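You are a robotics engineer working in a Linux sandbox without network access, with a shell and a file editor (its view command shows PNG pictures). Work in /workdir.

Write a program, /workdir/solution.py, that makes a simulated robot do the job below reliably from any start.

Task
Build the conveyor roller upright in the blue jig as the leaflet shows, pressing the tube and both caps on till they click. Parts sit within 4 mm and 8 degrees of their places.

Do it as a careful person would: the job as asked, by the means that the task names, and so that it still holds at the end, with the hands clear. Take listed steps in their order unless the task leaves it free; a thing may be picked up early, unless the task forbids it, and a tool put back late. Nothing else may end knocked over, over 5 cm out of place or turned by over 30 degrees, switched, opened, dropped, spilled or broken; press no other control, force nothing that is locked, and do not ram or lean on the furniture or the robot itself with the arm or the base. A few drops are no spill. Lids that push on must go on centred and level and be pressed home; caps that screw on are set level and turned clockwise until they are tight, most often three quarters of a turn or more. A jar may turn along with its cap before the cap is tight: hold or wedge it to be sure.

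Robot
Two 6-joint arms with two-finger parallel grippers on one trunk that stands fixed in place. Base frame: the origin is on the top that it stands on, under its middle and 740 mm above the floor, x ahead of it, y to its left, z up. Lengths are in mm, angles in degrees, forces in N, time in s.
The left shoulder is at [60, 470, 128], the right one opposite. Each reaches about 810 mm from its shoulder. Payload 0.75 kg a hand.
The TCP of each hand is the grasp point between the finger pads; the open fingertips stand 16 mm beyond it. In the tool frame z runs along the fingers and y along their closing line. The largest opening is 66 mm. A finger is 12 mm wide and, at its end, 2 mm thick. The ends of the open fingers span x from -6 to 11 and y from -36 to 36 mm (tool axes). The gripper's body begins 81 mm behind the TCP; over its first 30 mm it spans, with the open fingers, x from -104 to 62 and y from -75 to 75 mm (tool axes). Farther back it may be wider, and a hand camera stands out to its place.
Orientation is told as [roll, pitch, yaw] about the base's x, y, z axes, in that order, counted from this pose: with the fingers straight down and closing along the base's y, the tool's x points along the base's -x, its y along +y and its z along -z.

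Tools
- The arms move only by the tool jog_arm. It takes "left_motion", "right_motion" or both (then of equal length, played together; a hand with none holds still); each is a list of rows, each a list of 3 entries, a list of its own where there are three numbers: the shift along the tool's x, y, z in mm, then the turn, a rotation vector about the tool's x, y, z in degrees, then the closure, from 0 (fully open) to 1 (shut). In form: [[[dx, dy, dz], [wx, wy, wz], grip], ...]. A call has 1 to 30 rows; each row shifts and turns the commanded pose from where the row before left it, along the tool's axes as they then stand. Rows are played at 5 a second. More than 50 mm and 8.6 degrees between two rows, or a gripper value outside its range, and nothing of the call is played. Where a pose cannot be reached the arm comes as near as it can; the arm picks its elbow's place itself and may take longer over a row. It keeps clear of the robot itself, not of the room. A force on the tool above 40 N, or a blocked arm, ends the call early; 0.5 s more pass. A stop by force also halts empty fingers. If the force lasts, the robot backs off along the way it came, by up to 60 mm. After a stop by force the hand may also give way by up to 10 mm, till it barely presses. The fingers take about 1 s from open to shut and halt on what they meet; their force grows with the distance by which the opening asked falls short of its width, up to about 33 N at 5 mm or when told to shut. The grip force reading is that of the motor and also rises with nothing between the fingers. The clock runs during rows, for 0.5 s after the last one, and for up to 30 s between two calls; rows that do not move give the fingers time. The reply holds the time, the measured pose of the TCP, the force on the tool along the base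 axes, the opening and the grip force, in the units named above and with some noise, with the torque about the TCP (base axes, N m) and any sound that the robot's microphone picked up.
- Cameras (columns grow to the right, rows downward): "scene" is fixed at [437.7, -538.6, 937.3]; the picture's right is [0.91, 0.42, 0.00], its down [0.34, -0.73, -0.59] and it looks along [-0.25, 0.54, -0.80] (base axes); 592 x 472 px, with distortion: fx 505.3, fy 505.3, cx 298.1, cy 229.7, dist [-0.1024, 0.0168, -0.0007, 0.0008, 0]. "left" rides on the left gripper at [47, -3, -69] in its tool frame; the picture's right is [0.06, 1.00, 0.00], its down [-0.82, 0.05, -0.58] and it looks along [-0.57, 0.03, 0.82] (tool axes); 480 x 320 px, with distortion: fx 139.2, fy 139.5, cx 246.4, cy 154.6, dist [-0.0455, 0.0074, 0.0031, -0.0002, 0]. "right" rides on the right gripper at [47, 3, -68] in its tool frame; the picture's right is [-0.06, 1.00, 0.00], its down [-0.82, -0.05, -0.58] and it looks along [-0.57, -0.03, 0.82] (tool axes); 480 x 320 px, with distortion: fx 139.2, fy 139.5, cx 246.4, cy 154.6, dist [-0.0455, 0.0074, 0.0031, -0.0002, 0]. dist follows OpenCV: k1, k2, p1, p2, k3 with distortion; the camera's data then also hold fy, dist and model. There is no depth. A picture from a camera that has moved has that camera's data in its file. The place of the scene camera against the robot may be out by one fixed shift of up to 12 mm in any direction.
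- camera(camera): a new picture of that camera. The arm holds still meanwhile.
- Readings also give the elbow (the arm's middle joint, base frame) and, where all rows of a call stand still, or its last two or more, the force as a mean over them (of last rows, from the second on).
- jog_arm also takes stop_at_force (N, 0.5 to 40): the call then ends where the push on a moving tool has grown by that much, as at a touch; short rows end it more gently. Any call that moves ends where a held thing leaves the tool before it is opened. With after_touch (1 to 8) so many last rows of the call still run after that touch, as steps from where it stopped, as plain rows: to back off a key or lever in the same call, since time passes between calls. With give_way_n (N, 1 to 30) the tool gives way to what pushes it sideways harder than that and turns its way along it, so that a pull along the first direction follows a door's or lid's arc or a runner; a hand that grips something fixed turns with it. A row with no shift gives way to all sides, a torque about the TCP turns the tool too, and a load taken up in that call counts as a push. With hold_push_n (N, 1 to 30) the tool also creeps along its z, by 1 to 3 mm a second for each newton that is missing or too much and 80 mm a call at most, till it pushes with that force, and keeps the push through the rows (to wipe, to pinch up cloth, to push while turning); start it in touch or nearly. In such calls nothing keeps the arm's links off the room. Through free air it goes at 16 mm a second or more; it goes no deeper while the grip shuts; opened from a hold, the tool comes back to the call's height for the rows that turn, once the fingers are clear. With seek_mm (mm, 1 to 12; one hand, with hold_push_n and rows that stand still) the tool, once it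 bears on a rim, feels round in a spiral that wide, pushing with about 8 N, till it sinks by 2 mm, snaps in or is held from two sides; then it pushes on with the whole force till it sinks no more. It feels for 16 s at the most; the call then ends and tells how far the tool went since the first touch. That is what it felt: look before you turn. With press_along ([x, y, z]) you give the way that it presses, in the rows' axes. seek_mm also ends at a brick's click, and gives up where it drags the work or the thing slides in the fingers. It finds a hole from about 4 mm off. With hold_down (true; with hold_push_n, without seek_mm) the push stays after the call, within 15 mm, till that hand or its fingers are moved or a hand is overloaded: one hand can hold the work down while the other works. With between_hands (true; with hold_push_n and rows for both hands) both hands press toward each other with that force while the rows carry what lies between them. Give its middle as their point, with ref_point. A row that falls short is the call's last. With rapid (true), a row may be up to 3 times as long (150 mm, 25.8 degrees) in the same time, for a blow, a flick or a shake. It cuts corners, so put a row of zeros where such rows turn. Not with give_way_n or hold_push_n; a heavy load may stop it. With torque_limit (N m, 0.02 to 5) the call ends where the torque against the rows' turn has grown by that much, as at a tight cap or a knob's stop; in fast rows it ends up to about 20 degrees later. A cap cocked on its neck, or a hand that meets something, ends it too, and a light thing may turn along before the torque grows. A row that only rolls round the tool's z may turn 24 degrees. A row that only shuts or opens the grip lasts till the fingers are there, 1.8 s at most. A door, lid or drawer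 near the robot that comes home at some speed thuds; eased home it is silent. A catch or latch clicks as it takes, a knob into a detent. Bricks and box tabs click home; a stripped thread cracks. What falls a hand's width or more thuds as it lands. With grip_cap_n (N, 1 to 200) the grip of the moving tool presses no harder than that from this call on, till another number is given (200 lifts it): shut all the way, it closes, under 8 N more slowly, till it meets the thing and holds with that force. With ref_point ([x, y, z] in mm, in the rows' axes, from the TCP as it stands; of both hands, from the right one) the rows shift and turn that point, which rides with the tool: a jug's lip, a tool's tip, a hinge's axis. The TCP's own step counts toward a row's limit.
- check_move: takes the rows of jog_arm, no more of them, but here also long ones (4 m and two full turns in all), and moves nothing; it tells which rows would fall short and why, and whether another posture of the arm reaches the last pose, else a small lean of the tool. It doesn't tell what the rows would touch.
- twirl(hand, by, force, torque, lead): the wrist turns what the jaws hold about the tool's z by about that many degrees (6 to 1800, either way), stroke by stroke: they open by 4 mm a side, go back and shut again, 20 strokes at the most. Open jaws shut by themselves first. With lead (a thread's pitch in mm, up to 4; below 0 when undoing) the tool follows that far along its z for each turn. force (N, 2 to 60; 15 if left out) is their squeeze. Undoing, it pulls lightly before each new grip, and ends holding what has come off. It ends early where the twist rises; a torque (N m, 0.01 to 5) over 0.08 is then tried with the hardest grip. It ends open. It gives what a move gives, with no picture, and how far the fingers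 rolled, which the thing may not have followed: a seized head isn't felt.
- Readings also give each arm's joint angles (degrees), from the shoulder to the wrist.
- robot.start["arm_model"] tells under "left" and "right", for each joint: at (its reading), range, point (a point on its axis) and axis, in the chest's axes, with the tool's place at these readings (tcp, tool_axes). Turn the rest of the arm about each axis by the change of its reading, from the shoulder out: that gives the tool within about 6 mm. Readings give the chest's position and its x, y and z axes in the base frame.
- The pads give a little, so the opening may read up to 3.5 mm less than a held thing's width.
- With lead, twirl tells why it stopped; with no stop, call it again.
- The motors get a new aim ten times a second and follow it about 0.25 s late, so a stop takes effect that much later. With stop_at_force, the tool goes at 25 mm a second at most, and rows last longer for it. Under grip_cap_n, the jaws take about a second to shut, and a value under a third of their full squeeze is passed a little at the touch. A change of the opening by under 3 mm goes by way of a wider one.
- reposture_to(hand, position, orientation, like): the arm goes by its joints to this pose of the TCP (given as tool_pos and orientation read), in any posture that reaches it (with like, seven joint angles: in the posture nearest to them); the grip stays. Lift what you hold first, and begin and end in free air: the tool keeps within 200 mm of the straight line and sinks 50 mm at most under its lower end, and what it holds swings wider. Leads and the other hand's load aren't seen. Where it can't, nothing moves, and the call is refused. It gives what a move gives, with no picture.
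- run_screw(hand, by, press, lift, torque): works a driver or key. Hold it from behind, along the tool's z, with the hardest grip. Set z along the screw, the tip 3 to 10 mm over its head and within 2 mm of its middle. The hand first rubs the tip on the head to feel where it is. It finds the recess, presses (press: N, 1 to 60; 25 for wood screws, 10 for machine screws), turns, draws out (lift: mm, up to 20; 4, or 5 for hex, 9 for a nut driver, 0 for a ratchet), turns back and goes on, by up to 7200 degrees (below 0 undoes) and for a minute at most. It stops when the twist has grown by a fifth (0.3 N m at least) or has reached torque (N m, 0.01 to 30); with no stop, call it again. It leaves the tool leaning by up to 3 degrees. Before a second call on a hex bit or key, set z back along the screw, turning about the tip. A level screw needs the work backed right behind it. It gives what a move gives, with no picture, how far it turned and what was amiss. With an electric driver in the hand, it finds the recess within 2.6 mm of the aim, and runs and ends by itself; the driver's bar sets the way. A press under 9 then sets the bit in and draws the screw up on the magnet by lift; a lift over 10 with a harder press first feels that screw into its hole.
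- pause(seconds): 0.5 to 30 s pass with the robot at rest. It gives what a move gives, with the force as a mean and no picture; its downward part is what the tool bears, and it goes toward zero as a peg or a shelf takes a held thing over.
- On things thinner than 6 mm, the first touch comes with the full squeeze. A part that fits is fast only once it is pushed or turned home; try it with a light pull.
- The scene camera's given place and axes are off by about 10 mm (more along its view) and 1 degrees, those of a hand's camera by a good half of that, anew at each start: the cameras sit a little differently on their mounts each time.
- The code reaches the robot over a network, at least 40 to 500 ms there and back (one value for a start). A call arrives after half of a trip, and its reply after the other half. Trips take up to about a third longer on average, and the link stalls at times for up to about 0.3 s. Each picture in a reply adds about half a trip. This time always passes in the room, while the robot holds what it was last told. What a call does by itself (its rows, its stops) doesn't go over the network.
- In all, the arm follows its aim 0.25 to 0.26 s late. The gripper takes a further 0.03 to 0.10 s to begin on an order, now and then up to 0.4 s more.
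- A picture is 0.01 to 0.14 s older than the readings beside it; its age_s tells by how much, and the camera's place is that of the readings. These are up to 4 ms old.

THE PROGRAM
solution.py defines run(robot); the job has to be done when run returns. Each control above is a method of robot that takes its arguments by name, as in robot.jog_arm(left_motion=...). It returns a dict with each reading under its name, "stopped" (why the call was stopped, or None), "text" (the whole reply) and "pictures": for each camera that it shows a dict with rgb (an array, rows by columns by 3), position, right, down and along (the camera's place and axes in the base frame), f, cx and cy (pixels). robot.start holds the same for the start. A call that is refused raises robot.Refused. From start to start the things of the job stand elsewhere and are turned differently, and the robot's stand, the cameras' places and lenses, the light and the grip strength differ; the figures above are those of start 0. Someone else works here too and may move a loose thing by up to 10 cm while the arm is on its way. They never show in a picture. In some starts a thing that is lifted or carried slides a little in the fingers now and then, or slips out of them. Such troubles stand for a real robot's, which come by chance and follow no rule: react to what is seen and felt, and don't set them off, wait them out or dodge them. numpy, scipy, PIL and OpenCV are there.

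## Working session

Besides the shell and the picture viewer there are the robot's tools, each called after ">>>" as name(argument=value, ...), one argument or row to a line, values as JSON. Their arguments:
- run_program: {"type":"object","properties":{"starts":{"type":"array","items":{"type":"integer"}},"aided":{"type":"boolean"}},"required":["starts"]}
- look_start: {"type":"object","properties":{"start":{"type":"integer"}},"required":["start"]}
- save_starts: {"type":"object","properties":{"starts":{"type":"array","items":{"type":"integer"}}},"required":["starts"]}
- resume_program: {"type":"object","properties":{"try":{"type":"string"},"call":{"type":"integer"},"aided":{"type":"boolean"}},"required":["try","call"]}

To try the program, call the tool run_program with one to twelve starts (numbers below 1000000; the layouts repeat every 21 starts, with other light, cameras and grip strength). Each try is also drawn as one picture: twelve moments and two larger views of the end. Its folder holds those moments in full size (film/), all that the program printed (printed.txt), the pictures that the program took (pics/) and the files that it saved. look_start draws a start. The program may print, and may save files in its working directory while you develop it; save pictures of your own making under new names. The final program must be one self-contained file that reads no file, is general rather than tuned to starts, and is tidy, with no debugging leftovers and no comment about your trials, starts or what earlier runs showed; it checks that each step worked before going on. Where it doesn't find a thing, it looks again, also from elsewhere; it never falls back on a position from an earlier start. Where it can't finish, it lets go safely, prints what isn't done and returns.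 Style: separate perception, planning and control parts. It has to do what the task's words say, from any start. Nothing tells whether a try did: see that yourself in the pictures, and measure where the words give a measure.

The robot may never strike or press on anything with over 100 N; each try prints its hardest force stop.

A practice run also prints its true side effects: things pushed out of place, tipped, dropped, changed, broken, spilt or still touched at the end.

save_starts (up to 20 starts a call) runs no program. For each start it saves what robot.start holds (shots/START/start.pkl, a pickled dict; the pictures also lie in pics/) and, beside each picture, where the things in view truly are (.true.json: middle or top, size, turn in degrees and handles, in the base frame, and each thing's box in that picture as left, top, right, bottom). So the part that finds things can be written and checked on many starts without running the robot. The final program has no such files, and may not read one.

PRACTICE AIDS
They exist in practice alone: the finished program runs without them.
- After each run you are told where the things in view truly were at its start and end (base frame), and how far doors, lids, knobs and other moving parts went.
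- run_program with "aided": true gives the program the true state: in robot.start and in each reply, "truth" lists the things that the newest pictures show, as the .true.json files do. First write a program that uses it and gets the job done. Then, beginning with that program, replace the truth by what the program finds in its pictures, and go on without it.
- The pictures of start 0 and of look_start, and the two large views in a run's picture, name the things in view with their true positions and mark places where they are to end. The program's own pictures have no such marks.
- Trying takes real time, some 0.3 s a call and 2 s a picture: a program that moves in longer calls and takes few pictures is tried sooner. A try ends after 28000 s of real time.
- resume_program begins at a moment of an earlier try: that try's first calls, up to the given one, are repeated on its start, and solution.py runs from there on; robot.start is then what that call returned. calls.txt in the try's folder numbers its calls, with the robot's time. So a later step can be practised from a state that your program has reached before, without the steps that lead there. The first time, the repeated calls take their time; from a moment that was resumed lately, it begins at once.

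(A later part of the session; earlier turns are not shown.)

```bash
cd /workdir/dev; cat src/35_spot.py src/37_survey.py
```

```text
# ---------------------------------------------------------------------------------------------
# Perception: spotting things on the bench by their colour and silhouette
# ---------------------------------------------------------------------------------------------

WORK_AREA = vec([-130, -440], [700, 600])
AROUND = np.array([[np.cos(a), np.sin(a)] for a in np.radians(np.arange(0, 360, 30))])


def ramp(x, zero, one):
    return np.clip((x - zero) / (one - zero), 0, 1)


def colour_classes(rgb, seen):
    """How well each pixel fits each class; colours are judged against the green of the bench."""
    logs = cv2.GaussianBlur(np.log(rgb.astype(np.float32) + 6), (0, 0), 0.5)

    def tones(values):
        return values[..., 0] - values[..., 1], values[..., 2] - values[..., 1], values.mean(-1)

    red, blue, light = tones(logs)
    green = (red + blue < -0.18) & (red < -0.02) & (light > 3.9)
    red, blue, light = tones(logs - (np.median(logs[green], 0) if green.sum() > 200 else vec(4.83, 5.0, 4.83)))
    neutral = ramp(red, 0.07, 0.12) * ramp(red, 0.38, 0.28) * ramp(blue - red, 0.18, 0.1) * ramp(blue - red, -0.3, -0.2)
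    classes = np.zeros((DARK + 1,) + light.shape, np.float32)
    classes[SEEN] = 1
    classes[BENCH] = ramp(red, 0.13, 0.08) * ramp(abs(blue), 0.19, 0.13) * ramp(light, -1.0, -0.65)
    classes[OTHER] = 1 - classes[BENCH]
    classes[BLUE] = ramp(blue - red, 0.1, 0.2) * ramp(blue, 0.14, 0.22)
    classes[YELLOW] = ramp(red, 0.05, 0.15) * ramp(blue, -0.12, -0.3)
    classes[RED] = ramp(red, 0.4, 0.6) * ramp(blue, -0.3, -0.15)
    classes[WHITE] = neutral * ramp(light, -0.3, 0.0) * ramp(blue - red, 0.0, -0.05)
    classes[PAPER] = cv2.morphologyEx(classes[WHITE], cv2.MORPH_CLOSE, np.ones((17, 17))) * classes[OTHER]
    classes[GREY] = neutral * ramp(light, 0.2, 0.0) * ramp(light, -1.2, -0.9)
    classes[BLACK] = ramp(light, -0.65, -0.95)
    classes[DARK] = np.maximum(neutral * ramp(light, 0.2, 0.0), ramp(light, -0.4, -0.7) * ramp(red, 0.6, 0.4))
    return np.pad(classes * seen, ((0, 0), (1, 1), (1, 1)))


class Colours:
    """A picture's colour classes, leaving out what the given bodies (shape, pose) hide."""

    def __init__(self, view, hiders=()):
        self.view = view
        columns, rows = np.meshgrid(np.arange(1.5, view.size[0], 4), np.arange(1.5, view.size[1], 4))
        rays = view.rays(np.stack([columns, rows], -1).reshape(-1, 2)) @ view.camera.R.T
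        points = view.camera.p + rays * (view.camera.p[2] / np.maximum(-rays[:, 2:], 0.2))
        seen = np.ones(len(points), bool)
        for shape, pose in hiders:
            seen &= ~shape.hides(pose.local(points), pose.local(view.camera.p), 3.0)
        seen = cv2.resize(seen.reshape(rows.shape).astype(np.float32), view.rgb.shape[1::-1])
        self.classes = colour_classes(view.rgb, seen)

    def pixels(self, points):
        return self.view.project(self.view.camera.local(points))

    def at(self, pixels, colour):
        index = np.clip(pixels + 1.5, 0, self.view.size + 1).astype(int)
        return self.classes[colour, index[..., 1], index[..., 0]]

    def match(self, shape, attitude, places):
        """For the shape in that attitude at each of the places: the shares of it that are in sight, and of its colour."""
        points, normals, colours = shape.skin
        pixels = self.pixels(places[:, None] + attitude.apply(points))
        area = (unit(self.view.camera.p - places - attitude.p) @ attitude.R @ normals.T).clip(min=0)
        seen = (area * self.at(pixels, SEEN)).sum(1) + 1e-6
        return seen / area.sum(1), (area * self.at(pixels, colours)).sum(1) / seen

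    def likeness(self, shape, attitude, places):
        """From 0 to 1: how much the picture looks as if the shape lay in that attitude at each of the places."""
        in_sight, within = self.match(shape, attitude, places)
        hull = self.pixels(places[:, None] + attitude.apply(shape.hull))
        corners = np.take_along_axis(hull, (hull @ AROUND.T).argmax(1)[..., None], 1)
        sides = np.roll(corners, -1, 1) - corners
        length = np.linalg.norm(sides, axis=-1) + 1e-6
        margin = 1.2 + 0.025 * np.ptp(corners, axis=1).min(1)[:, None, None]
        rim = corners + margin * sides[..., ::-1] * vec(1, -1) / length[..., None]
        rim = np.stack([rim + share * sides for share in (0.2, 0.5, 0.8)])
        free = (length * self.at(rim, BENCH)).sum((0, 2))
        foreign = (length * (self.at(rim, OTHER) - self.at(rim, shape.colour))).sum((0, 2))
        around = (free + 0.5 * np.minimum(foreign, free)) / ((length * self.at(rim, SEEN)).sum((0, 2)) + 1e-6)
        return within * around * ramp(in_sight, 0.5, 0.9)

    def spot(self, shape, attitudes, allowed, most=2):
        """The likeliest sightings of the shape among the places that `allowed` passes, best first."""
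        step = max(shape.radius / 2.5, 4.0)
        places = np.stack(np.meshgrid(*(np.arange(a, b, step) for a, b in WORK_AREA.T), [0.0]), -1).reshape(-1, 3)
        probes = self.pixels(places[:, None] + circle(0.8 * shape.radius, shape.radius / 2, 5)[0])
        places = places[self.at(probes, shape.colour).max(1) > 0.5]
        places = places[allowed(places)]
        if not len(places):
            return []
        scores = np.array([self.likeness(shape, attitude, places) for attitude in attitudes])
        sightings = []
        while len(sightings) < most and scores.max() > 0.2:
            k, i = np.unravel_index(scores.argmax(), scores.shape)
            near = places[i] + level_grid(step, step, step / 4)
            fine = self.likeness(shape, attitudes[k], near)
            place = near[fine > fine.max() - 0.02].mean(0)
            sight = place - self.view.camera.p
            sightings.append(Sighting(attitudes[k].shifted(place), place, fine.max(), 0.025 * (sight @ sight) / -sight[2]))
            scores[:, np.linalg.norm(places - place, axis=1) < 50] = 0
        return sightings


Sighting = namedtuple("Sighting", "pose place score error")


def standing(yaws=(0,)):
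    return [Pose(R=turn(yaw * UP)) for yaw in yaws]


def fallen(shape):
    """The attitudes of a part that lies on its side or stands on its head."""
    lying = [turn(yaw * UP) @ turn(vec(0, 90, 0)) for yaw in range(0, 360, 15)]
    return ([Pose(shape.radius * UP - R[:, 2] * shape.height / 2, R) for R in lying]
            + [Pose(shape.height * UP, turn(vec(180, 0, 0)))])


def agreed(sightings):
    """The sighting that most of the others bear out, moved to their mean place, with their summed merit."""
    best = None
    for one in sightings:
        group = [s for s in sightings if norm(s.place - one.place) < 15 + 1.5 * max(s.error, one.error)]
        merit = sum(s.score ** 3 for s in group)
        weights = [s.score ** 3 / s.error ** 2 for s in group]
        lead, place = group[int(np.argmax(weights))], np.average([s.place for s in group], 0, weights)
        if best is None or merit > best.score:
            best = Sighting(lead.pose.shifted(place - lead.place), place, merit, lead.error)
    return best


def spot_leaflet(pictures):
    """The pose of the leaflet that fits all the pictures (as Colours) best, and how well it fits."""
    def fit(yaw, places, count, gap):
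        across, upward = np.linspace(-0.9, 0.9, count + 1), np.linspace(0.08, 0.92, count)
        inner, outer = (np.vstack([LEAFLET.on_face(vec(-1, 1) * (1 + out / 210), upward),
                                   LEAFLET.on_face(across, [-out / 300, 1 + out / 300])]) for out in (-gap, gap))
        R, total = turn(yaw * UP), 0
        for picture in pictures:
            facing = (picture.view.camera.p - places - R @ LEAFLET.FOOT) @ (R @ LEAFLET.NORMAL) > 0
            face, within, beyond = (picture.pixels(places[:, None] + points @ R.T)
                                    for points in (LEAFLET.on_face(across, upward), inner, outer))
            border = picture.at(within, PAPER) * (picture.at(beyond, SEEN) + picture.at(beyond, BENCH) - 2 * picture.at(beyond, PAPER))
            total = total + facing * (border.mean(1) + (0.3 * picture.at(face, WHITE) - picture.at(face, BENCH)).mean(1))
        return total.max(), yaw, places[total.argmax()]

    everywhere = level_grid(600, 400, 40) + vec(100, 0, 0)
    best = max((fit(yaw, everywhere, 3, 35) for yaw in range(0, 360, 12)), key=lambda f: f[0])
    for half in (100, 50, 25):
        places = best[2] + level_grid(half, half, half / 5)
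        best = max((fit(best[1] + k * half / 25, places, 8, half / 4) for k in range(-4, 5)), key=lambda f: f[0])
    return Pose(best[2], turn(best[1] * UP)), best[0]


# ---------------------------------------------------------------------------------------------
# Perception: what stands where on the bench
# ---------------------------------------------------------------------------------------------

SURE = 0.5      # likeness from which a sighting is believed


def colours_of(view, hiders=()):
    return Colours(view, list(hiders) + ([(view.fingers, view.tool)] if view.eye else []))


def off_the_robot(places):
    x, y = places[:, 0], places[:, 1]
    return (np.hypot(x, y) > 50) & (np.hypot(x - 60, abs(y) - 470) > 110)


def attitudes_of(shape):
    return standing({JIG: range(0, 90, 10), HOLDER: range(0, 180, 30)}.get(shape, (0,)))


def adjust(views, sightings):
    """Corrects the cameras and the hands' skews so that the views agree; returns the place of each shape.

    `sightings` lists for each shape (index of the view, sighting).
    """
    eyes = list(dict.fromkeys(view.eye for view in views))
    spread = np.hstack([[4, 4, 3, 3, 3, 3] if eye else [10, 10, 10, 0.7, 0.7, 0.7] for eye in eyes] + [0.3] * 3 * len(views))
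    heights = [shape.plate[2] if shape.plate else shape.height / 2 for shape in sightings]
    rays = [(k, i, unit(views[i].camera.local(s.place + heights[k] * UP)), s.score)
            for k, group in enumerate(sightings.values()) for i, s in group]

    def parts_of(x):
        shared, own, places = np.split(x, [6 * len(eyes), len(spread)])
        return dict(zip(eyes, shared.reshape(-1, 6))), own.reshape(-1, 3), places.reshape(-1, 2)

    def cameras(shared, own):
        for view, wobble in zip(views, own):
            change = Pose(shared[view.eye][:3], turn(shared[view.eye][3:] + wobble))
            yield view.tool @ change @ view.eye.mount if view.eye else view.camera @ change

    def misfit(x):
        shared, own, places = parts_of(x)
        poses = list(cameras(shared, own))
        off = np.array([(unit(poses[i].local([*places[k], heights[k]])) - ray) * score / 0.006 for k, i, ray, score in rays])
        return np.r_[(off / (1 + (off * off).sum(1, keepdims=True) / 4) ** 0.25).ravel(), x[:len(spread)] / spread]

    guess = [np.mean([s.place[:2] for _, s in group], 0) for group in sightings.values()]
    shared, own, places = parts_of(least_squares(misfit, np.hstack([0 * spread] + guess), max_nfev=15).x)
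    for view, camera in zip(views, list(cameras(shared, own))):
        view.camera = camera
    for eye in filter(None, eyes):
        eye.skew = eye.skew @ Pose(R=turn(shared[eye][3:]))
    return {shape: vec(*place, 0) for shape, place in zip(sightings, places)}


def spot_all(pictures):
    """The poses of the jig, the holder and the standing parts that the pictures (as Colours) show, by shape."""
    sightings, poses = {}, {}
    for shape in [JIG, HOLDER] + [part.shape for part in PARTS[1:]]:
        seen = [(i, s) for i, picture in enumerate(pictures) for s in picture.spot(shape, attitudes_of(shape), off_the_robot)]
        best = agreed([s._replace(error=2 * s.error) for _, s in seen])
        group = [(i, s) for i, s in seen if s.score > 0.9 * SURE and norm(s.place - best.place) < 25 + 3 * s.error]
        if group:
            sightings[shape], poses[shape] = group, best.pose
    places = adjust([picture.view for picture in pictures], sightings) if sightings else {}
    return {shape: Pose(place, poses[shape].R) for shape, place in places.items()}


def spot_near(picture, shape, attitudes, place, within, taken=()):
    """The best sighting within that distance of the place and not on the `taken` bodies, if it can be believed."""
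    def allowed(places):
        near = np.linalg.norm((places - place)[:, :2], axis=1) < within
        return near & off_the_robot(places) & (gap_to(places + 10 * UP, taken) > 0)

    return next((s for s in picture.spot(shape, attitudes, allowed, most=1) if s.score > SURE), None)


def spot_lost(picture, shape, taken, mirages):
    """Sightings of the shape in any attitude, other than on the `taken` bodies and at the `mirages`."""
    def allowed(places):
        fresh = np.all([np.linalg.norm((places - mirage)[:, :2], axis=1) > 25 for mirage in mirages], 0)
        return fresh & off_the_robot(places) & (gap_to(places + 15 * UP, taken) > 0)

    attitudes = fallen(shape)[:-1] if shape is SPINDLE else standing() + fallen(shape)
    return [s for s in picture.spot(shape, attitudes, allowed) if s.score > 0.8 * SURE]


def shows_colour(view, shape, pose):
    """Whether the picture has the shape's colours where it is supposed to be."""
    view.eye.place(view)
    return colours_of(view).match(shape, Pose(R=pose.R), pose.p[None])[1][0] > 0.55
```

```bash
cd /workdir/dev; cat src/40_plan.py src/50_arm.py
```

```text
# ---------------------------------------------------------------------------------------------
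# Planning: what stands where, how to grip, and which way to go
# ---------------------------------------------------------------------------------------------

MAST = [(vec(0, 0, 0), vec(0, 0, 20), 45), (vec(0, 0, 20), vec(-4, 0, 90), 36),
        (vec(0, 0, 80), vec(-105, 0, 400), 23), (vec(-105, 0, 400), vec(-150, 0, 720), 26)]
ARM_BASE = Shape([(110, 0, 16), (72, 16, 150)], DARK)
GRIPPER = np.array([(x, y, -97, 16) for x in (-88, -54, -20, 14, 46) for y in (-59, -30, 0, 30, 59)
                    if abs(y) < 40 or -30 < x < 30]
                   + [(46, 0, -78, 22), (-80, 0, -125, 34), (0, 0, -125, 45), (0, 0, -165, 40)], float)
FINGER = vec([4, 2, 11, 6], [2, 4, -1, 9], [1, 8, -16, 12], [0, 14, -33, 16], [-2, 20, -53, 21], [-2, 20, -72, 23])
YAWS = np.arange(-165.0, 181, 15)
LEANS = np.arange(-40.0, 61, 5)
APPROACH = 24.0      # how far above its first gate a part is brought up


class Cell:
    """What is known about the things on the bench."""

    def __init__(self):
        self.jig = self.holder = self.leaflet = None
        self.loose = {}              # part: its pose, for the parts that lie about
        self.mounted = []            # the parts that are home in the jig

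    def stack(self, jig=None):
        jig = jig or self.jig
        return [(JIG, jig)] + [(part.shape, jig.shifted(part.seat * UP)) for part in self.mounted]

    def surroundings(self, without=None):
        """All bodies (shape, pose) other than the stack and the part left out."""
        bodies = [(HOLDER, self.holder), (LEAFLET, self.leaflet)]
        bodies += [(part.shape, pose) for part, pose in self.loose.items() if part != without]
        return [body for body in bodies if body[1] is not None]


def rod_distance(points, a, b):
    share = np.clip((points - a) @ (b - a) / ((b - a) @ (b - a)), 0, 1)
    return np.linalg.norm(points - a - share[..., None] * (b - a), axis=-1)


def gap_to(points, bodies, rods=()):
    """How far the points are from the nearest of the bodies and rods (end, end, radius)."""
    gaps = [shape.distance(pose.local(points)) for shape, pose in bodies]
    gaps += [rod_distance(points, a, b) - radius for a, b, radius in rods]
    return np.min(gaps, 0) if gaps else np.full(points.shape[:-1], np.inf)


def slant_of(axis, R):
    """The lean that a hand with axes R would need, for a part gripped with that axis to stand upright."""
    return np.degrees(np.arctan2(-R[..., 0] @ axis, -R[..., 2] @ axis))


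def grip_height(part, slant):
    """Where on its axis a part is gripped, so that the fingertips end as far above its foot at any slant."""
    slant = np.radians(np.minimum(abs(slant), 60))
    return part.tips + 7 * np.cos(slant) + 5 * np.sin(slant)


def gripping(part, pose, yaw, lean):
    """The stance(s) in which the part is gripped when it has that pose."""
    yaw, lean = np.broadcast_arrays(yaw, lean)
    R = hand_axes(yaw, lean)
    place = pose.p + grip_height(part, slant_of(pose.axis, R))[..., None] * pose.axis - R @ PADS
    return np.concatenate([place, yaw[..., None], lean[..., None]], -1)


def raised(stance, by):
    return stance + np.multiply.outer(by, vec(0, 0, 1, 0, 0)).reshape(np.shape(by) + (1,) * (stance.ndim - 1) + (5,))


def wide_for(part):
    """The opening with which the fingers go past the part."""
    return min(2 * part.shape.radius + 22, MAX_OPENING)


def hover_rise(part, pose):
    """How far above the grip the hand takes its first look."""
    return 75.0 + max(part.shape.height - part.tips - 16, 0) * (pose.axis[2] > 0.9)


def clear_rise(part, pose):
    """How far above the grip the fingertips are just clear of the part."""
    return 9.0 + (part.shape.height - part.tips if pose.axis[2] > 0.9 else max(part.shape.radius + 8, part.tips * -pose.axis[2]))


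def yaw_for(pose, yaw):
    """The yaw nearest to the given one at which the fingers close across a part with that pose."""
    return yaw if abs(pose.axis[2]) > 0.95 else yaw + wrap(2 * (azimuth(pose.axis) - yaw)) / 2


def peep_shift(part, yaw, lean):
    """The level shift of the hand that lets its camera see past a held part to what lies under it."""
    far = 0 if part.shape is SPINDLE else (part.shape.radius + np.interp(lean, (-50, 0, 15, 30), (54, 14, 14, -10)))
    return swivel(yaw, 0)[..., 0] * np.asarray(far)[..., None]


def lowest_foot(part, slant):
    """How low the hand can take the part's foot: to its seat, or till the spindle nears the palm."""
    return np.maximum(part.seat, SPINDLE_TOP - 80 - grip_height(part, slant))


def repetition(stances, tried):
    """The cost of being like stances that didn't work before."""
    gaps = (stances - earlier for earlier in tried)
    return sum(4 * np.exp(-(np.linalg.norm(gap[..., :2], axis=-1) / 50) ** 2 - (wrap(gap[..., 3]) / 30) ** 2
                          - (gap[..., 4] / 15) ** 2) for gap in gaps)


class Planner:
    """Judges stances and ways for one arm.

    `skew` is how its hand truly stands against its readings; `rods` stand for the other arm;
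    `slack` scales what is kept in reserve from the joints' limits and from things.
    """

    def __init__(self, kin, skew, rods, cell, slack=1.0):
        self.kin, self.skew, self.cell, self.slack = kin, skew, cell, slack
        self.rods = MAST + rods
        self.bases = [(ARM_BASE, Pose(kin.shoulder * vec(1, side, 0))) for side in (-1, 1)]

    def assess(self, stances, opening, bodies, straddled=(), load=None):
        """Joint angles and least clearance at the stances.

        The fingers may be close to the `straddled` bodies. `load` holds points of a held part, in the tool frame.
        """
        tool = pose_of(stances)
        q = self.kin.joints(tool @ self.skew.inverse())
        elbow, wrist, _ = self.kin.links(q)
        forearm = wrist[..., None, :] + np.linspace(0, 1, 7)[:, None] * (elbow - wrist)[..., None, :]
        spheres = np.vstack([GRIPPER] + [(FINGER + vec(0, opening / 2, 0, 0)) * vec(1, side, 1, 1) for side in (-1, 1)]
                            + ([] if load is None else [np.c_[load, 0 * load[:, 0]]]))
        centres = tool.p[..., None, :] + spheres[:, :3] @ np.swapaxes(tool.R, -1, -2)
        gripper = centres[..., :len(GRIPPER), :]
        gaps = [gap_to(centres, list(bodies) + self.bases, self.rods) - spheres[:, 3],
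                3 * (gap_to(gripper, straddled) - GRIPPER[:, 3]) + 4, gripper[..., 2] - GRIPPER[:, 3],
                gap_to(forearm, list(bodies) + list(straddled), self.rods) - 32]
        return q, np.concatenate(gaps, -1).min(-1)

    def strain(self, q, gap):
        """The cost of being near the joints' limits and near things."""
        margin = self.kin.margin(q)
        return (np.maximum(14 - margin, 0) / 4) ** 2 + (np.maximum(35 - gap, 0) / 7) ** 2

    def cost(self, stances, opening, bodies, straddled=()):
        """The cost of going through the stances (first index), infinite where that can't be done."""
        q, gap = self.assess(stances, opening, bodies, straddled)
        _, _, _, yaw, lean = np.moveaxis(self.kin.polar(stances[0]), -1, 0)
        ease = (yaw / 70) ** 2 + (lean / np.where(lean > 0, 17, 10)) ** 2 + (yaw * lean / 1200) ** 2
        possible = ((self.kin.margin(q) > 4 * self.slack) & (gap > 6 * self.slack)).all(0) & (np.ptp(q, axis=0).max(-1) < 100)
        return np.where(possible, self.strain(q, gap).max(0) + ease, np.inf)

    def picks(self, part, pose, rising=True):
        """The stances in which the part could be gripped where it is, and their costs."""
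        yaws = YAWS if abs(pose.axis[2]) > 0.95 else azimuth(pose.axis) + vec(0, 180)
        stances = gripping(part, pose, yaws[:, None], LEANS).reshape(-1, 5)
        own, stack = [(part.shape, pose)], self.cell.stack()
        bodies, straddled = (stack, own) if rising else ([], own + stack)
        rises = vec(0, 0.3, 1) * hover_rise(part, pose)
        return stances, self.cost(raised(stances, rises), wide_for(part), self.cell.surroundings(part) + bodies, straddled)

    def mounts(self, part, slants, tried=()):
        """For each slant, the best yaw for putting the part on the stack, and its cost."""
        slants = np.asarray(slants, float)[:, None]
        above = gripping(part, self.cell.jig.shifted((part.entry + APPROACH) * UP), YAWS, slants)
        peeping, lowest, leaving = above.copy(), above.copy(), above.copy()
        peeping[..., :3] += peep_shift(part, YAWS, slants)
        lowest[..., 2] += lowest_foot(part, slants) - part.entry - APPROACH
        leaving[..., 2] = OVER_STACK
        costs = self.cost(np.stack([above, peeping, (above + lowest) / 2, lowest, leaving]), wide_for(part),
                          self.cell.surroundings(part), self.cell.stack()) + repetition(above, tried)
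        return YAWS[costs.argmin(1)], np.where(abs(slants[:, 0]) < 80, costs.min(1), np.inf)

    def set_downs(self, part, place, slants, tilt):
        """For each slant, the best stance for setting the part down, upright or tilted, and its cost."""
        slants = np.asarray(slants, float)[:, None]
        leans = slants - np.sign(slants) * tilt
        R = hand_axes(YAWS, leans)
        height = grip_height(part, slants) if tilt == 0 else part.shape.radius + 0 * slants
        stances = np.concatenate([place + height[..., None] * UP - R @ PADS, np.stack(np.broadcast_arrays(YAWS, leans), -1)], -1)
        costs = self.cost(raised(stances, vec(0, 25, 60)), wide_for(part), self.cell.surroundings(part) + self.cell.stack())
        return stances[np.arange(len(slants)), costs.argmin(1)], costs.min(1)

    def headroom(self, stance, opening, load=None):
        """How far the hand can go straight up from the stance."""
        rises = np.arange(0.0, 300, 5)
        bodies = [body for body in self.cell.surroundings() if body[0] is LEAFLET]
        q, gap = self.assess(raised(stance, rises), opening, bodies, load=load)
        margin = self.kin.margin(q)
        return rises[np.cumprod((margin > min(2, margin[0] - 1)) & (gap > min(10, gap[0] - 2))).sum() - 1]

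    def route(self, start, goal, opening, bodies, load=None):
        """Legs (arrays of stances) from one stance to another that keep clear of things, or None."""
        ends = self.kin.polar(np.array([start, goal]))
        ways = []
        for height in (0, 130, 190, 250, 300, 340):
            for radius in (900, 500, 430, 360, 290):
                vias = ends.clip(max=vec(radius, 999, 999, 999, 999), min=vec(0, -999, height, -999, -999))
                ways += [[ends[0], *vias, ends[1]], [ends[0], *vias * vec(1, 1, 1, 0, 0) + vec(0, 0, 0, 0, 10), ends[1]]]
        ways = np.unique(ways, axis=0)
        counts = (8, 22, 8)
        paths = self.kin.stance(np.concatenate(
            [np.linspace(ways[:, k], ways[:, k + 1], count, axis=1) for k, count in enumerate(counts)], 1))
        q, gap = self.assess(paths, opening, bodies, load=load)
        steps = np.diff(paths, axis=1)
        level = np.linalg.norm(steps[..., :2], axis=-1)
        length = np.hypot(level, steps[..., 2]) + 1.5 * abs(steps[..., 3:]).sum(-1)
        # Loose parts may have been moved since they were seen, so level travel is better done above them all.
        ceiling = max([0] + [shape.height for shape, _ in bodies if shape in (PULLEY, TUBE, BEARING_CAP)]) + 25
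        under = 16 if load is None else max(load[:, 2].max(), 16)
        low = ramp(paths[:, 1:, 2] - under, ceiling, ceiling - 50)
        cost = (length * (1 + 1.5 * self.strain(q, gap)[:, 1:]) + 2 * level * low).sum(1)
        margin = self.kin.margin(q)
        safe = ((gap.min(1) > np.minimum(12, gap[:, [0, -1]].min(1) - 2))
                & (margin.min(1) > np.minimum(1, margin[:, [0, -1]].min(1) - 1))
                & (abs(np.diff(q, axis=1)).max((1, 2)) < 50))
        if not safe.any():
            return None
        best = paths[np.where(safe, cost, np.inf).argmin()]
        return [leg for leg in np.split(best, np.cumsum(counts)[:-1]) if abs(leg[-1] - leg[0]).max() > 0.5]


def flipped(part, pose):
    return pose @ Pose(part.shape.height * UP, turn(vec(180, 0, 0)))


# A move takes a part, gripped as if it had `pose`, to the stack or else to `place` on the bench.
Move = namedtuple("Move", "cost side pose stance place tilt")


def cheapest_move(planner, side, part, pose, put_costs, tried, place=None, tilt=0):
    """The best grip for one arm, given the costs of putting the part down as a function of the slant."""
    best = Move(np.inf, side, pose, None, place, tilt)
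    for held in (pose, flipped(part, pose)) if part.reversible and abs(pose.axis[2]) < 0.9 else (pose,):
        stances, costs = planner.picks(part, held)
        costs = costs + repetition(stances, tried)
        stances, costs = stances[np.isfinite(costs)], costs[np.isfinite(costs)]
        if len(costs):
            slants, which = np.unique(slant_of(held.axis, pose_of(stances).R).round(), return_inverse=True)
            costs = costs + put_costs(slants)[which]
            if costs.min() < best.cost:
                best = best._replace(cost=costs.min(), pose=held, stance=stances[costs.argmin()])
    return best


def free_places(cell, part, pose, on_bench):
    """Some roomy places on the bench, well apart, for setting the part down."""
    places = level_grid(200, 360, 20) + vec(220, 0, 0)
    bases = [(ARM_BASE, Pose([60, side * 470, 0])) for side in (-1, 1)]
    room = np.minimum(*(gap_to(places + z * UP, cell.surroundings(part) + cell.stack() + bases, MAST) for z in (5, 100)))
    merit = np.minimum(room, 90) - 0.1 * np.linalg.norm(places - cell.jig.p, axis=1) - 0.1 * np.linalg.norm(places - pose.p, axis=1)
    merit[(room < part.shape.radius + 22) | ~on_bench(places)] = -np.inf
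    while np.isfinite(merit.max()):
        place = places[merit.argmax()]
        merit[np.linalg.norm(places - place, axis=1) < 70] = -np.inf
        yield place


def next_move(planners, cell, part, on_bench, tried=()):
    """The next move for a loose part: straight to the stack if that goes well, else by way of the bench."""
    def to_stack(pose, tried=()):
        return min((cheapest_move(planner, side, part, pose, lambda slants: planner.mounts(part, slants)[1], tried)
                    for side, planner in planners.items()), key=lambda move: move.cost)

    pose = cell.loose[part]
    best = to_stack(pose, tried)
    if best.cost > 10 and part.shape is not SPINDLE:
        tilt = 90 if pose.axis[2] < -0.7 else 0
        for place in islice(free_places(cell, part, pose, on_bench), 6):
            onward = 6 + to_stack(Pose(place)).cost
            for side, planner in planners.items() if onward < best.cost else ():
                move = cheapest_move(planner, side, part, pose,
                                     lambda slants: planner.set_downs(part, place, slants, tilt)[1] + onward, tried, place, tilt)
                best = min(best, move, key=lambda move: move.cost)
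    return best if np.isfinite(best.cost) else None

# ---------------------------------------------------------------------------------------------
# Control: moving an arm with soft, sticky joints
# ---------------------------------------------------------------------------------------------

class Mishap(Exception):
    """A step didn't work out."""


class Friction:
    """Belief about each joint's dead band: its middle (reading minus command) and its half width.

    Outside the band a joint follows its command; inside, it only creeps toward the middle.
    """

    USUAL = vec(0.2, 1.0, 0.6, 0.2, 0.35, 0.3)
    CREEP = vec(0.16, 0.06, 0.14, 0.22, 0.2, 0.2)      # share of the way per second
    WANDER = vec(1.0, 3.0, 2.0, 1.0, 1.5, 1.0)         # how much a change of posture shifts the middle
    STILL = vec(0.02, 0.05, 0.05, 0.05, 0.05, 0.1)     # errors that are let be

    def __init__(self):
        self.middles = np.arange(-4, 4.01, 0.04)[None, None, :]
        scales = np.exp(np.linspace(-0.8, 0.8, 11))
        self.widths = self.USUAL[:, None, None] * scales[None, :, None]
        self.width_prior = np.exp(-0.5 * (np.log(scales) / 0.3) ** 2)[None, :, None]
        self.reset(0.3)

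    def reset(self, spread):
        self.belief = np.tile(self.width_prior * np.exp(-0.5 * (self.middles / spread) ** 2), (6, 1, 1))
        self.belief /= self.belief.sum((1, 2), keepdims=True)

    def response(self, pull, seconds):
        held = np.clip(pull, -self.widths, self.widths)
        return pull - held * np.exp(-self.CREEP * seconds)[:, None, None]

    def learn(self, before, old_command, waited, command, after, travelled):
        """Takes in that the joints went from `before` to `after`, the tool having come `travelled` mm."""
        fresh = 1 - np.exp(-travelled / 400 - 0.01)
        for j in range(6):
            blurred = cv2.GaussianBlur(self.belief[j], (0, 1), (0.03 + 0.0008 * travelled * self.WANDER[j]) / 0.04, sigmaY=0.01)
            self.belief[j] = (1 - fresh) * blurred + fresh * blurred.sum(0) * self.width_prior[0] / self.width_prior.sum()
        q = before[:, None, None]
        if travelled < 15:
            q = q + self.response(old_command[:, None, None] + self.middles - q, waited)
        q = q + self.response(command[:, None, None] + self.middles - q, 1.0)
        self.belief = self.belief / (1 + ((q - after[:, None, None]) / (0.16 if travelled < 15 else 0.3)) ** 2) ** 3 + 1e-12
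        self.belief /= self.belief.sum((1, 2), keepdims=True)

    @property
    def middle(self):
        return (self.belief * self.middles).sum((1, 2))

    def command(self, goal, now):
        """Joint command that should bring the joints from `now` to `goal`."""
        width, way = (self.belief * self.widths).sum((1, 2)), goal - now
        lead = np.minimum(np.maximum(abs(way) - self.STILL, 0) * (1 / self.CREEP - 1), width * (1 - self.CREEP))
        return goal + np.sign(way) * lead - self.middle


class Arm:
    """Moves one arm to poses as its joints read them."""

    def __init__(self, robot, side):
        self.robot, self.side = robot, side
        self.reply = robot.start
        self.kin = Kinematics(self.reply["arm_model"][side], vec(0, 0, self.reply["chest position"][2]))
        self.friction = Friction()
        self.sent = self.pose                # the pose last commanded
        self.closure = 0.0
        self.heard = ""                      # the sounds since the last grasp

    @property
    def pose(self):
        angles = self.reply[self.side + "_orientation"]
        return Pose(self.reply[self.side + "_tool_pos"],
                    Rotation.from_euler("xyz", angles, degrees=True).as_matrix() @ FINGERS_DOWN)

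    @property
    def opening(self):
        return float(self.reply[self.side + "_gripper_width"])

    @property
    def clicked(self):
        """Whether a latch was heard to take, and not to let go again."""
        return re.findall("snap|click|pop", self.heard)[-1:] in (["snap"], ["click"])

    def call(self, tool, **arguments):
        try:
            self.reply = getattr(self.robot, tool)(**arguments)
        except self.robot.Refused as refusal:
            raise Mishap(f"the robot refused: {refusal}") from None
        self.heard += f" {self.reply.get('heard')}"
        return self.reply

    def play(self, poses, rest=0, **options):
        """Commands the poses, one a row. Returns why the arm stopped early, or None."""
        rows, last = [], self.sent
        for pose in poses:
            step = last.inverse() @ pose
            count = 1 + int(max(norm(step.p) / 48, norm(rotvec(step.R)) / 8.4))
            step = Pose().toward(step, 1 / count)
            rows += [[step.p.tolist(), rotvec(step.R).tolist(), self.closure]] * count
            for _ in range(count):
                last = last @ step
        rows += [[[0, 0, 0], [0, 0, 0], self.closure]] * rest
        for first in range(0, len(rows), 30):
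            stopped = self.call("jog_arm", **{self.side + "_motion": rows[first:first + 30]}, **options)["stopped"]
            if stopped:
                self.anchor()
                return stopped
        self.sent = last
        return None

    def anchor(self):
        """Sets the command to where the arm is, for the robot may have shifted it by itself."""
        self.sent = self.pose
        try:
            self.call("reposture_to", hand=self.side, position=self.reply[self.side + "_tool_pos"],
                      orientation=self.reply[self.side + "_orientation"], like=self.reply[self.side + "_joint angles"])
        except Mishap:
            self.friction.reset(1.0)

    def move(self, goals, speed=25.0, learn=True, **options):
        """Goes through the poses in straight lines, at `speed` mm a row."""
        last, poses, travelled = self.pose, [], 0.0
        began, old_command = self.reply["time"], self.kin.joints(self.sent)
        before = q = self.kin.joints(last)
        for goal in goals:
            length = max(norm(goal.p - last.p), norm(rotvec(last.R.T @ goal.R)) * speed / 6.0, 1e-6)
            count = int(np.ceil(length / speed))
            for i in range(count):
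                before, q = q, self.kin.joints(last.toward(goal, (i + 1) / count))
                poses.append(self.kin.forward(self.friction.command(q, before)))
            last, travelled = goal, travelled + length
        stopped = self.play(poses, **options)
        if learn and not stopped:
            waited = max(self.reply["time"] - began - 0.2 * len(poses) - 0.9, 0)
            self.friction.learn(before, old_command, waited, self.kin.joints(self.sent), self.kin.joints(self.pose), travelled)
        return stopped

    def grip(self, opening):
        self.closure = float(np.clip(1 - opening / MAX_OPENING, 0, 1))
        return self.play([], rest=2)
```

```bash
cd /workdir/dev; cat src/60_hand.py; cat dbg.py
```

```text
# ---------------------------------------------------------------------------------------------
# Control: what one hand can do
# ---------------------------------------------------------------------------------------------

class Hand:
    """An arm with its camera. Its poses are true ones: the readings with the skew taken out."""

    HELD_UP = 4.5       # mm behind its command, at which a sinking hand bears on something
    PRESSING = 9.0      # mm behind its command, at which it presses as hard as its grip can bear

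    def __init__(self, robot, side):
        self.arm = Arm(robot, side)
        self.eye = Eye(robot.start["pictures"][side], self.arm.pose)
        self.load = None

    @property
    def pose(self):
        return self.arm.pose @ self.eye.skew

    @property
    def foot(self):
        return self.pose.apply(self.load.pose.p)

    @property
    def bulk(self):
        return self.load.points if self.load else None

    def look(self):
        picture = self.arm.robot.camera(camera=self.arm.side)["pictures"][self.arm.side]
        return self.eye.view(picture, self.arm.opening)

    def watch(self, target, key=None):
        """Measures the load and the target anew; with a `key` shape, that has to show well."""
        view = self.look()
        if self.load and not self.load.update(view):
            self.check(self.arm.play([], rest=2))
            if key:
                raise Mishap(f"the {self.load.part.name} doesn't show in the fingers")
        if not target.update(view, self.load, key) and key:
            raise Mishap("the camera doesn't show what was expected")
        return view

    def check(self, stopped):
        if self.load and (stopped or self.arm.opening < self.load.part.width - 5):
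            self.arm.play([], rest=5)
            if self.arm.opening < 4:
                name, self.load = self.load.part.name, None
                raise Mishap(f"the {name} left the fingers")
        if stopped:
            raise Mishap(f"the arm stopped: {stopped}")

    def go(self, *poses, **options):
        self.check(self.arm.move([pose @ self.eye.skew.inverse() for pose in poses], **options))

    def follow(self, legs):
        for leg in legs:
            stride = max(1, int(22 / (np.linalg.norm(np.diff(leg, axis=0) * vec(1, 1, 1, 4, 4), axis=1).max() + 1e-6)))
            self.go(*(pose_of(stance) for stance in leg[:0:-stride][::-1]))

    def settle(self, goal, aside, upward=4.0):
        """Brings the load's foot, or else the pads, that near to where they are with the hand at the goal."""
        point = self.load.pose.p if self.load else PADS
        for _ in range(5):
            miss = self.pose.apply(point) - goal.apply(point)
            if norm(miss[:2]) < aside and abs(miss[2]) < upward and norm(rotvec(self.pose.R.T @ goal.R)) < 1.5:
                return
            self.go(goal, speed=12.0)

    def relax(self):
        """Takes the strain off the joints, so that they neither creep nor press."""
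        self.go(self.pose, learn=False)

    def rise(self, by, step=20.0):
        self.go(self.pose.shifted(by * UP), speed=step, learn=False)

    def lower(self, goal, step, learn=True):
        """Sinks straight to the goal, a step at a time. Returns False where something holds the hand up."""
        height = self.pose.p[2] - goal.p[2]
        for left in np.linspace(height, 0, max(int(np.ceil(height / step)), 1) + 1)[1:]:
            before = self.pose.p[2]
            self.go(goal.shifted(left * UP), learn=learn)
            if self.pose.p[2] - goal.p[2] - left > self.HELD_UP and before - self.pose.p[2] < 0.6 * step:
                return False
        return True

    def open(self, opening):
        self.load = None
        self.check(self.arm.grip(opening))

    def grasp(self, part, target, yaw, lean):
        """Closes in on the target's last body from above, looking again on the way, and grips it."""
        def grip():
            return pose_of(gripping(part, target.last_pose, yaw_for(target.last_pose, yaw), lean))

        clear = clear_rise(part, target.last_pose) * UP
        self.go(grip().shifted(clear), speed=12.0)
        self.watch(target, part.shape)
        self.settle(grip().shifted(clear), 2.5)
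        if not self.lower(grip(), 10.0):
            raise Mishap(f"the fingers can't get down to the {part.name}")
        self.watch(target, part.shape)
        self.settle(grip(), 1.2, 1.2)
        self.relax()
        pose = self.pose.inverse() @ target.last_pose
        self.check(self.arm.grip(0))
        if abs(self.arm.opening + 0.8 - part.width) > 4.5:
            raise Mishap(f"the fingers missed the {part.name}")
        self.load = Load(part, pose.shifted(vec(0, -pose.apply(pose.local(PADS)[2] * UP)[1], 0)))
        self.arm.heard = ""

    def lift(self):
        """Lifts the load off the bench; the spindle is drawn out of its holder in small steps."""
        start = self.pose
        for height in (5, 10, 15, 20, 25, 30, 45) if self.load.part.shape is SPINDLE else (8, 45):
            self.go(start.shifted(height * UP), speed=10.0)
        self.load.update(self.look())

    def holding(self, foot, yaw):
        """The pose in which the hand holds its load upright with its foot at that point."""
        R = hand_axes(yaw, self.load.slant)
        R = swing(R @ self.load.pose.axis, UP) @ R
        return Pose(foot - R @ self.load.pose.p, R)

    def line_up(self, stack, yaw):
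        """Looks past the load at the first gate, and again from closer by."""
        part = self.load.part
        self.watch(stack, part.gates[0])
        peep = stack.top_of(part.gates[0]) + 20 * UP + peep_shift(part, yaw, self.load.slant)
        self.go(self.holding(peep, yaw), speed=12.0)
        self.watch(stack, part.gates[0])

    def depth_in(self, stack, gate):
        """How far past the gate's top the load is taken before it is pushed home."""
        return min(14.0, stack.top_of(gate)[2] - stack.base.p[2] - self.load.part.seat - 5)

    def is_through(self, stack, gate):
        way = stack.top_of(gate) - self.foot
        return self.arm.clicked or (way[2] > self.depth_in(stack, gate) - 3 and norm(way[:2]) < 12)

    def enter(self, stack, gate, yaw):
        """Sets the load over the gate by eye, and takes it down till it is in or is held up."""
        def over(height):
            return self.holding(stack.top_of(gate) + height * UP, yaw)

        if gate is self.load.part.gates[0]:
            self.go(over(18), speed=10.0)
        elif not self.lower(over(13), 10.0):
            return
        self.watch(stack)
        if self.lower(over(6), 4.5):
            self.settle(over(5), 1.1)
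            self.lower(over(-self.depth_in(stack, gate)), 3.5, learn=False)

    def feel_in(self):
        """Lets the load, which bears on a rim, feel for the way in."""
        self.relax()
        if not self.arm.play([], rest=3, hold_push_n=10, seek_mm=5, press_along=(-self.arm.sent.R[2]).tolist()):
            self.arm.anchor()
        self.check(None)

    def thread(self, stack, yaw):
        """Takes the load down through the gates that are still ahead of it."""
        for gate in self.load.part.gates:
            for attempt in range(2):
                if attempt and not self.is_through(stack, gate):
                    self.rise(stack.top_of(gate)[2] + 18 - self.foot[2], 10.0)
                if not self.is_through(stack, gate):
                    self.enter(stack, gate, yaw)
                if not self.is_through(stack, gate):
                    self.feel_in()
            if not self.is_through(stack, gate):
                raise Mishap(f"the {self.load.part.name} doesn't go on")

    def push_home(self, stack):
        """Takes the load down the stack to its seat, and presses it till it clicks if it is to."""
        part, start = self.load.part, self.pose
        depth = self.foot[2] - stack.base.p[2] - lowest_foot(part, self.load.slant)
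        if depth > 10:
            self.lower(start.shifted((7 - depth) * UP), 10.0, learn=False)
        if part.shape is PULLEY:
            return
        limit = self.PRESSING if part.clicks else 3.5
        for sunk in np.arange(start.p[2] - self.pose.p[2] + 2, depth + limit + 8, 2.0):
            home = self.arm.clicked
            self.go(start.shifted(-sunk * UP), learn=False)
            if home or self.pose.p[2] - start.p[2] + sunk > limit:
                return

    def let_go(self, height):
        """Opens, and goes straight up till the hand is at that height."""
        opening = wide_for(self.load.part)
        self.relax()
        self.open(opening)
        self.rise(max(height - self.pose.p[2], 10), 15.0)
        self.arm.anchor()

    def set_down(self):
        """Lowers the load till the bench bears it, and lets go. Returns its pose."""
        self.lower(self.pose.shifted((12 - self.pose.apply(self.bulk)[:, 2].min()) * UP), 10.0)
        self.lower(self.pose.shifted(-24 * UP), 3.5, learn=False)
        part, pose = self.load.part, self.pose @ self.load.pose
        self.let_go(self.pose.p[2] + hover_rise(part, pose))
        return pose.shifted(-pose.apply(part.shape.hull)[:, 2].min() * UP)


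# ======================= debug instrumentation (not part of the program) =======================
import pickle, builtins, time as _time, traceback, sys as _sys
from PIL import Image, ImageDraw
np.set_printoptions(precision=1, suppress=True, linewidth=220)
_dbg=open('debug.txt','w'); LOG=[]; TRUTH={}; _N=[0]; _T0=_time.time(); _JOB=[]; _FITS=[]
def dprint(*a,**k): builtins.print(*a,**k,file=_dbg,flush=True)
def print(*a,**k): builtins.print(*a,**k); dprint('PRINT',*a)
KEY=dict(zip(PARTS,('steel','black','roller','yellow','red')))
def _truth(r):
    for t in r.get('truth') or []: TRUTH[t['name'].split()[0]]=t
def _tr(part):
    t=TRUTH.get(KEY[part]); return t and (t['centre'],t['tilt'])
class _Robot:
    def __init__(s,r): s._r=r; s.start=r.start; s.Refused=r.Refused; s.calls=0; _truth(r.start)
    def __getattr__(s,n):
        def call(**k):
            r=getattr(s._r,n)(**k); s.calls+=1; _truth(r)
            if n=='camera': _N[0]+=1; LOG.append(('pic',_N[0],k['camera'],r))
            if r.get('stopped') and 'left the tool' in r['stopped']: dprint('   !!SLIP at',r['left_tool_pos'],r['right_tool_pos'])
            if r.get('stopped') or r.get('heard'): dprint('   !!',n,'call',s.calls,'t',r.get('time'),'stopped',r.get('stopped'),'heard',r.get('heard'))
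            ex={a:b for a,b in r.items() if not a.startswith(('left_','right_','chest','left joints','right joints')) and a not in('text','truth','pictures','time','stopped','heard','taken')}
            ex.pop('stops so far',0)
            if ex and not r.get('stopped'): dprint('   !!extra',n,ex)
            return r
        return call
def _overlay(fit,name,z=3):
    view=fit.scene(fit.x)[0][0]; tr=[t for t in fit.traces(range(fit.fitted)) if t.picture==0]; box=(140,0,350,230)
    im=Image.fromarray((255*(view.rgb/255.)**.7).astype(np.uint8)).crop(box); im=im.resize((int(im.width*z),int(im.height*z)),Image.BICUBIC); d=ImageDraw.Draw(im)
    for t in tr:
        for u,v in (t.pixels+.5-box[:2])*z: d.ellipse([u-.6,v-.6,u+.6,v+.6],fill=[(255,0,255),(0,255,255),(255,255,0),(255,128,0),(255,0,0),(0,255,0)][t.body%6])
    im.save(f'ov_{_N[0]:03d}_{name}.jpg',quality=88)
def _wrap(cls,name,before=None,after=None):
    f=getattr(cls,name)
    def g(self,*a,**k):
        c=before(self,*a,**k) if before else None
        r=f(self,*a,**k)
        if after: after(self,r,c,*a,**k)
        return r
    setattr(cls,name,g)
def _fa(s,r,c,*a,**k):
    _FITS.append(r); who=[_sys._getframe(i).f_locals.get('self') for i in (2,3)]; _overlay(r,''.join(type(w).__name__[0] for w in who if w)+str(len(_FITS)))
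_wrap(Fit,'solve',after=_fa)
def _tb(s,view,load=None,key=None):
    _FITS.clear(); LOG.append(('target',_N[0],pickle.dumps(dict(bodies=[(_SN[sh],p.p,p.R) for sh,p in s.bodies],cov=s.covariance,last=s.last and (s.last.p,s.last.R),skew=s.eye.skew.R,mount=(s.eye.mount.p,s.eye.mount.R),nominal=(s.eye.nominal.p,s.eye.nominal.R),opening=view.fingers.half*2,load=load and (load.part.name,load.pose.p,load.pose.R),key=key and _SN[key]))))
_SN={globals()[n]:n for n in 'JIG HOLDER SPINDLE PULLEY TUBE BEARING_CAP SPINDLE_CAP'.split()}
def _ta(s,r,c,view,load=None,key=None):
    for f in _FITS: dprint(f'  pic{_N[0]} target',r,'d',f.x[:3],'yaw %.1f'%f.x[3],'dskew',f.x[4:7],'own',f.x[10:],'sup',(100*f.support).astype(int),f.shown,'skew',rotvec(s.eye.skew.R),'base',s.base.p)
_wrap(Target,'update',_tb,_ta)
def _lb(s,view):
    _FITS.clear(); LOG.append(('load',_N[0],(s.part.name,s.pose.p,s.pose.R,view.eye.mount.p,view.eye.mount.R,view.fingers.half*2)))
def _la(s,r,c,view):
    dprint(f'  pic{_N[0]} load',r,*[(f.x,int(100*f.support[0]),int(f.shown[0])) for f in _FITS],'H',s.pose.p,'slant %.1f'%s.slant,'truth',_tr(s.part))
_wrap(Load,'update',_lb,_la)
_wrap(Eye,'calibrate',after=lambda s,r,c,v:dprint('mount',s.mount.p,rotvec(s.nominal.R.T@s.mount.R),_FITS[-1].support))
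def _ga(s,r,c,*poses,**k):
    g=poses[-1]; p=s.pose; who=_sys._getframe(2).f_code.co_name
    dprint(f'      {who} t{s.arm.reply["time"]} c{s.arm.robot.calls} p',p.p,'err',p.p-g.p,rotvec(p.R@g.R.T),'F',np.array(s.arm.reply[s.arm.side+'_contact_force']),'w',s.arm.opening,*(('foot',(p@s.load.pose).p) if s.load else ()))
_wrap(Hand,'go',after=_ga)
def _mb(s,*a,**k): return s.kin.joints(s.pose),s.kin.joints(s.sent),s.reply['time']
_wrap(Arm,'move',_mb,lambda s,r,c,goals,*a,**k:LOG.append(('move',s.side,c,s.kin.joints(goals[-1]),s.kin.joints(s.sent),s.kin.joints(s.pose),s.reply['time'],k,r,s.friction.middle)))
_wrap(Arm,'grip',after=lambda s,r,c,o:dprint('   grip',o,'->',s.opening,s.reply[s.side+'_grip_force']))
for _n in ('grasp','line_up','enter','feel_in','push_home','let_go','set_down'):
    if hasattr(Hand,_n): _wrap(Hand,_n,before=lambda s,*a,_n=_n,**k:dprint(' -',_n,s.load and _tr(s.load.part)))
for _n in ('fetch','deliver','inspect','search','put_down','look_over_stack'):
    if hasattr(Job,_n): _wrap(Job,_n,before=lambda s,part,*a,_n=_n,**k:dprint('==',_n,part.name,s.side,'real %.0f'%(_time.time()-_T0),'truth',_tr(part)))
_nm=next_move
def next_move(planners,cell,part,*a):
    m=_nm(planners,cell,part,*a); dprint('  plan',m and (m.side,round(float(m.cost),1),m.stance,m.place,m.tilt),'pose',cell.loose[part].p,cell.loose[part].axis); return m
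def _sa(s,r,c):
    c=s.cell; dprint('survey jig',c.jig.p,'leaflet',c.leaflet and (c.leaflet.p,round(float(azimuth(c.leaflet.R[:,0])))),'skews',[rotvec(h.eye.skew.R) for h in s.hands.values()])
    for p,q in c.loose.items(): dprint('   ',p.name,q.p,_tr(p))
_wrap(Job,'survey',after=_sa)
_run=run
def run(robot):
    try: _run(_Robot(robot))
    except Exception as e: dprint(traceback.format_exc()); builtins.print('CRASH',repr(e))
    finally:
        dprint('END real %.0f cpu %.0f'%(_time.time()-_T0,_time.process_time())); pickle.dump(LOG,open('log.pkl','wb'))
```

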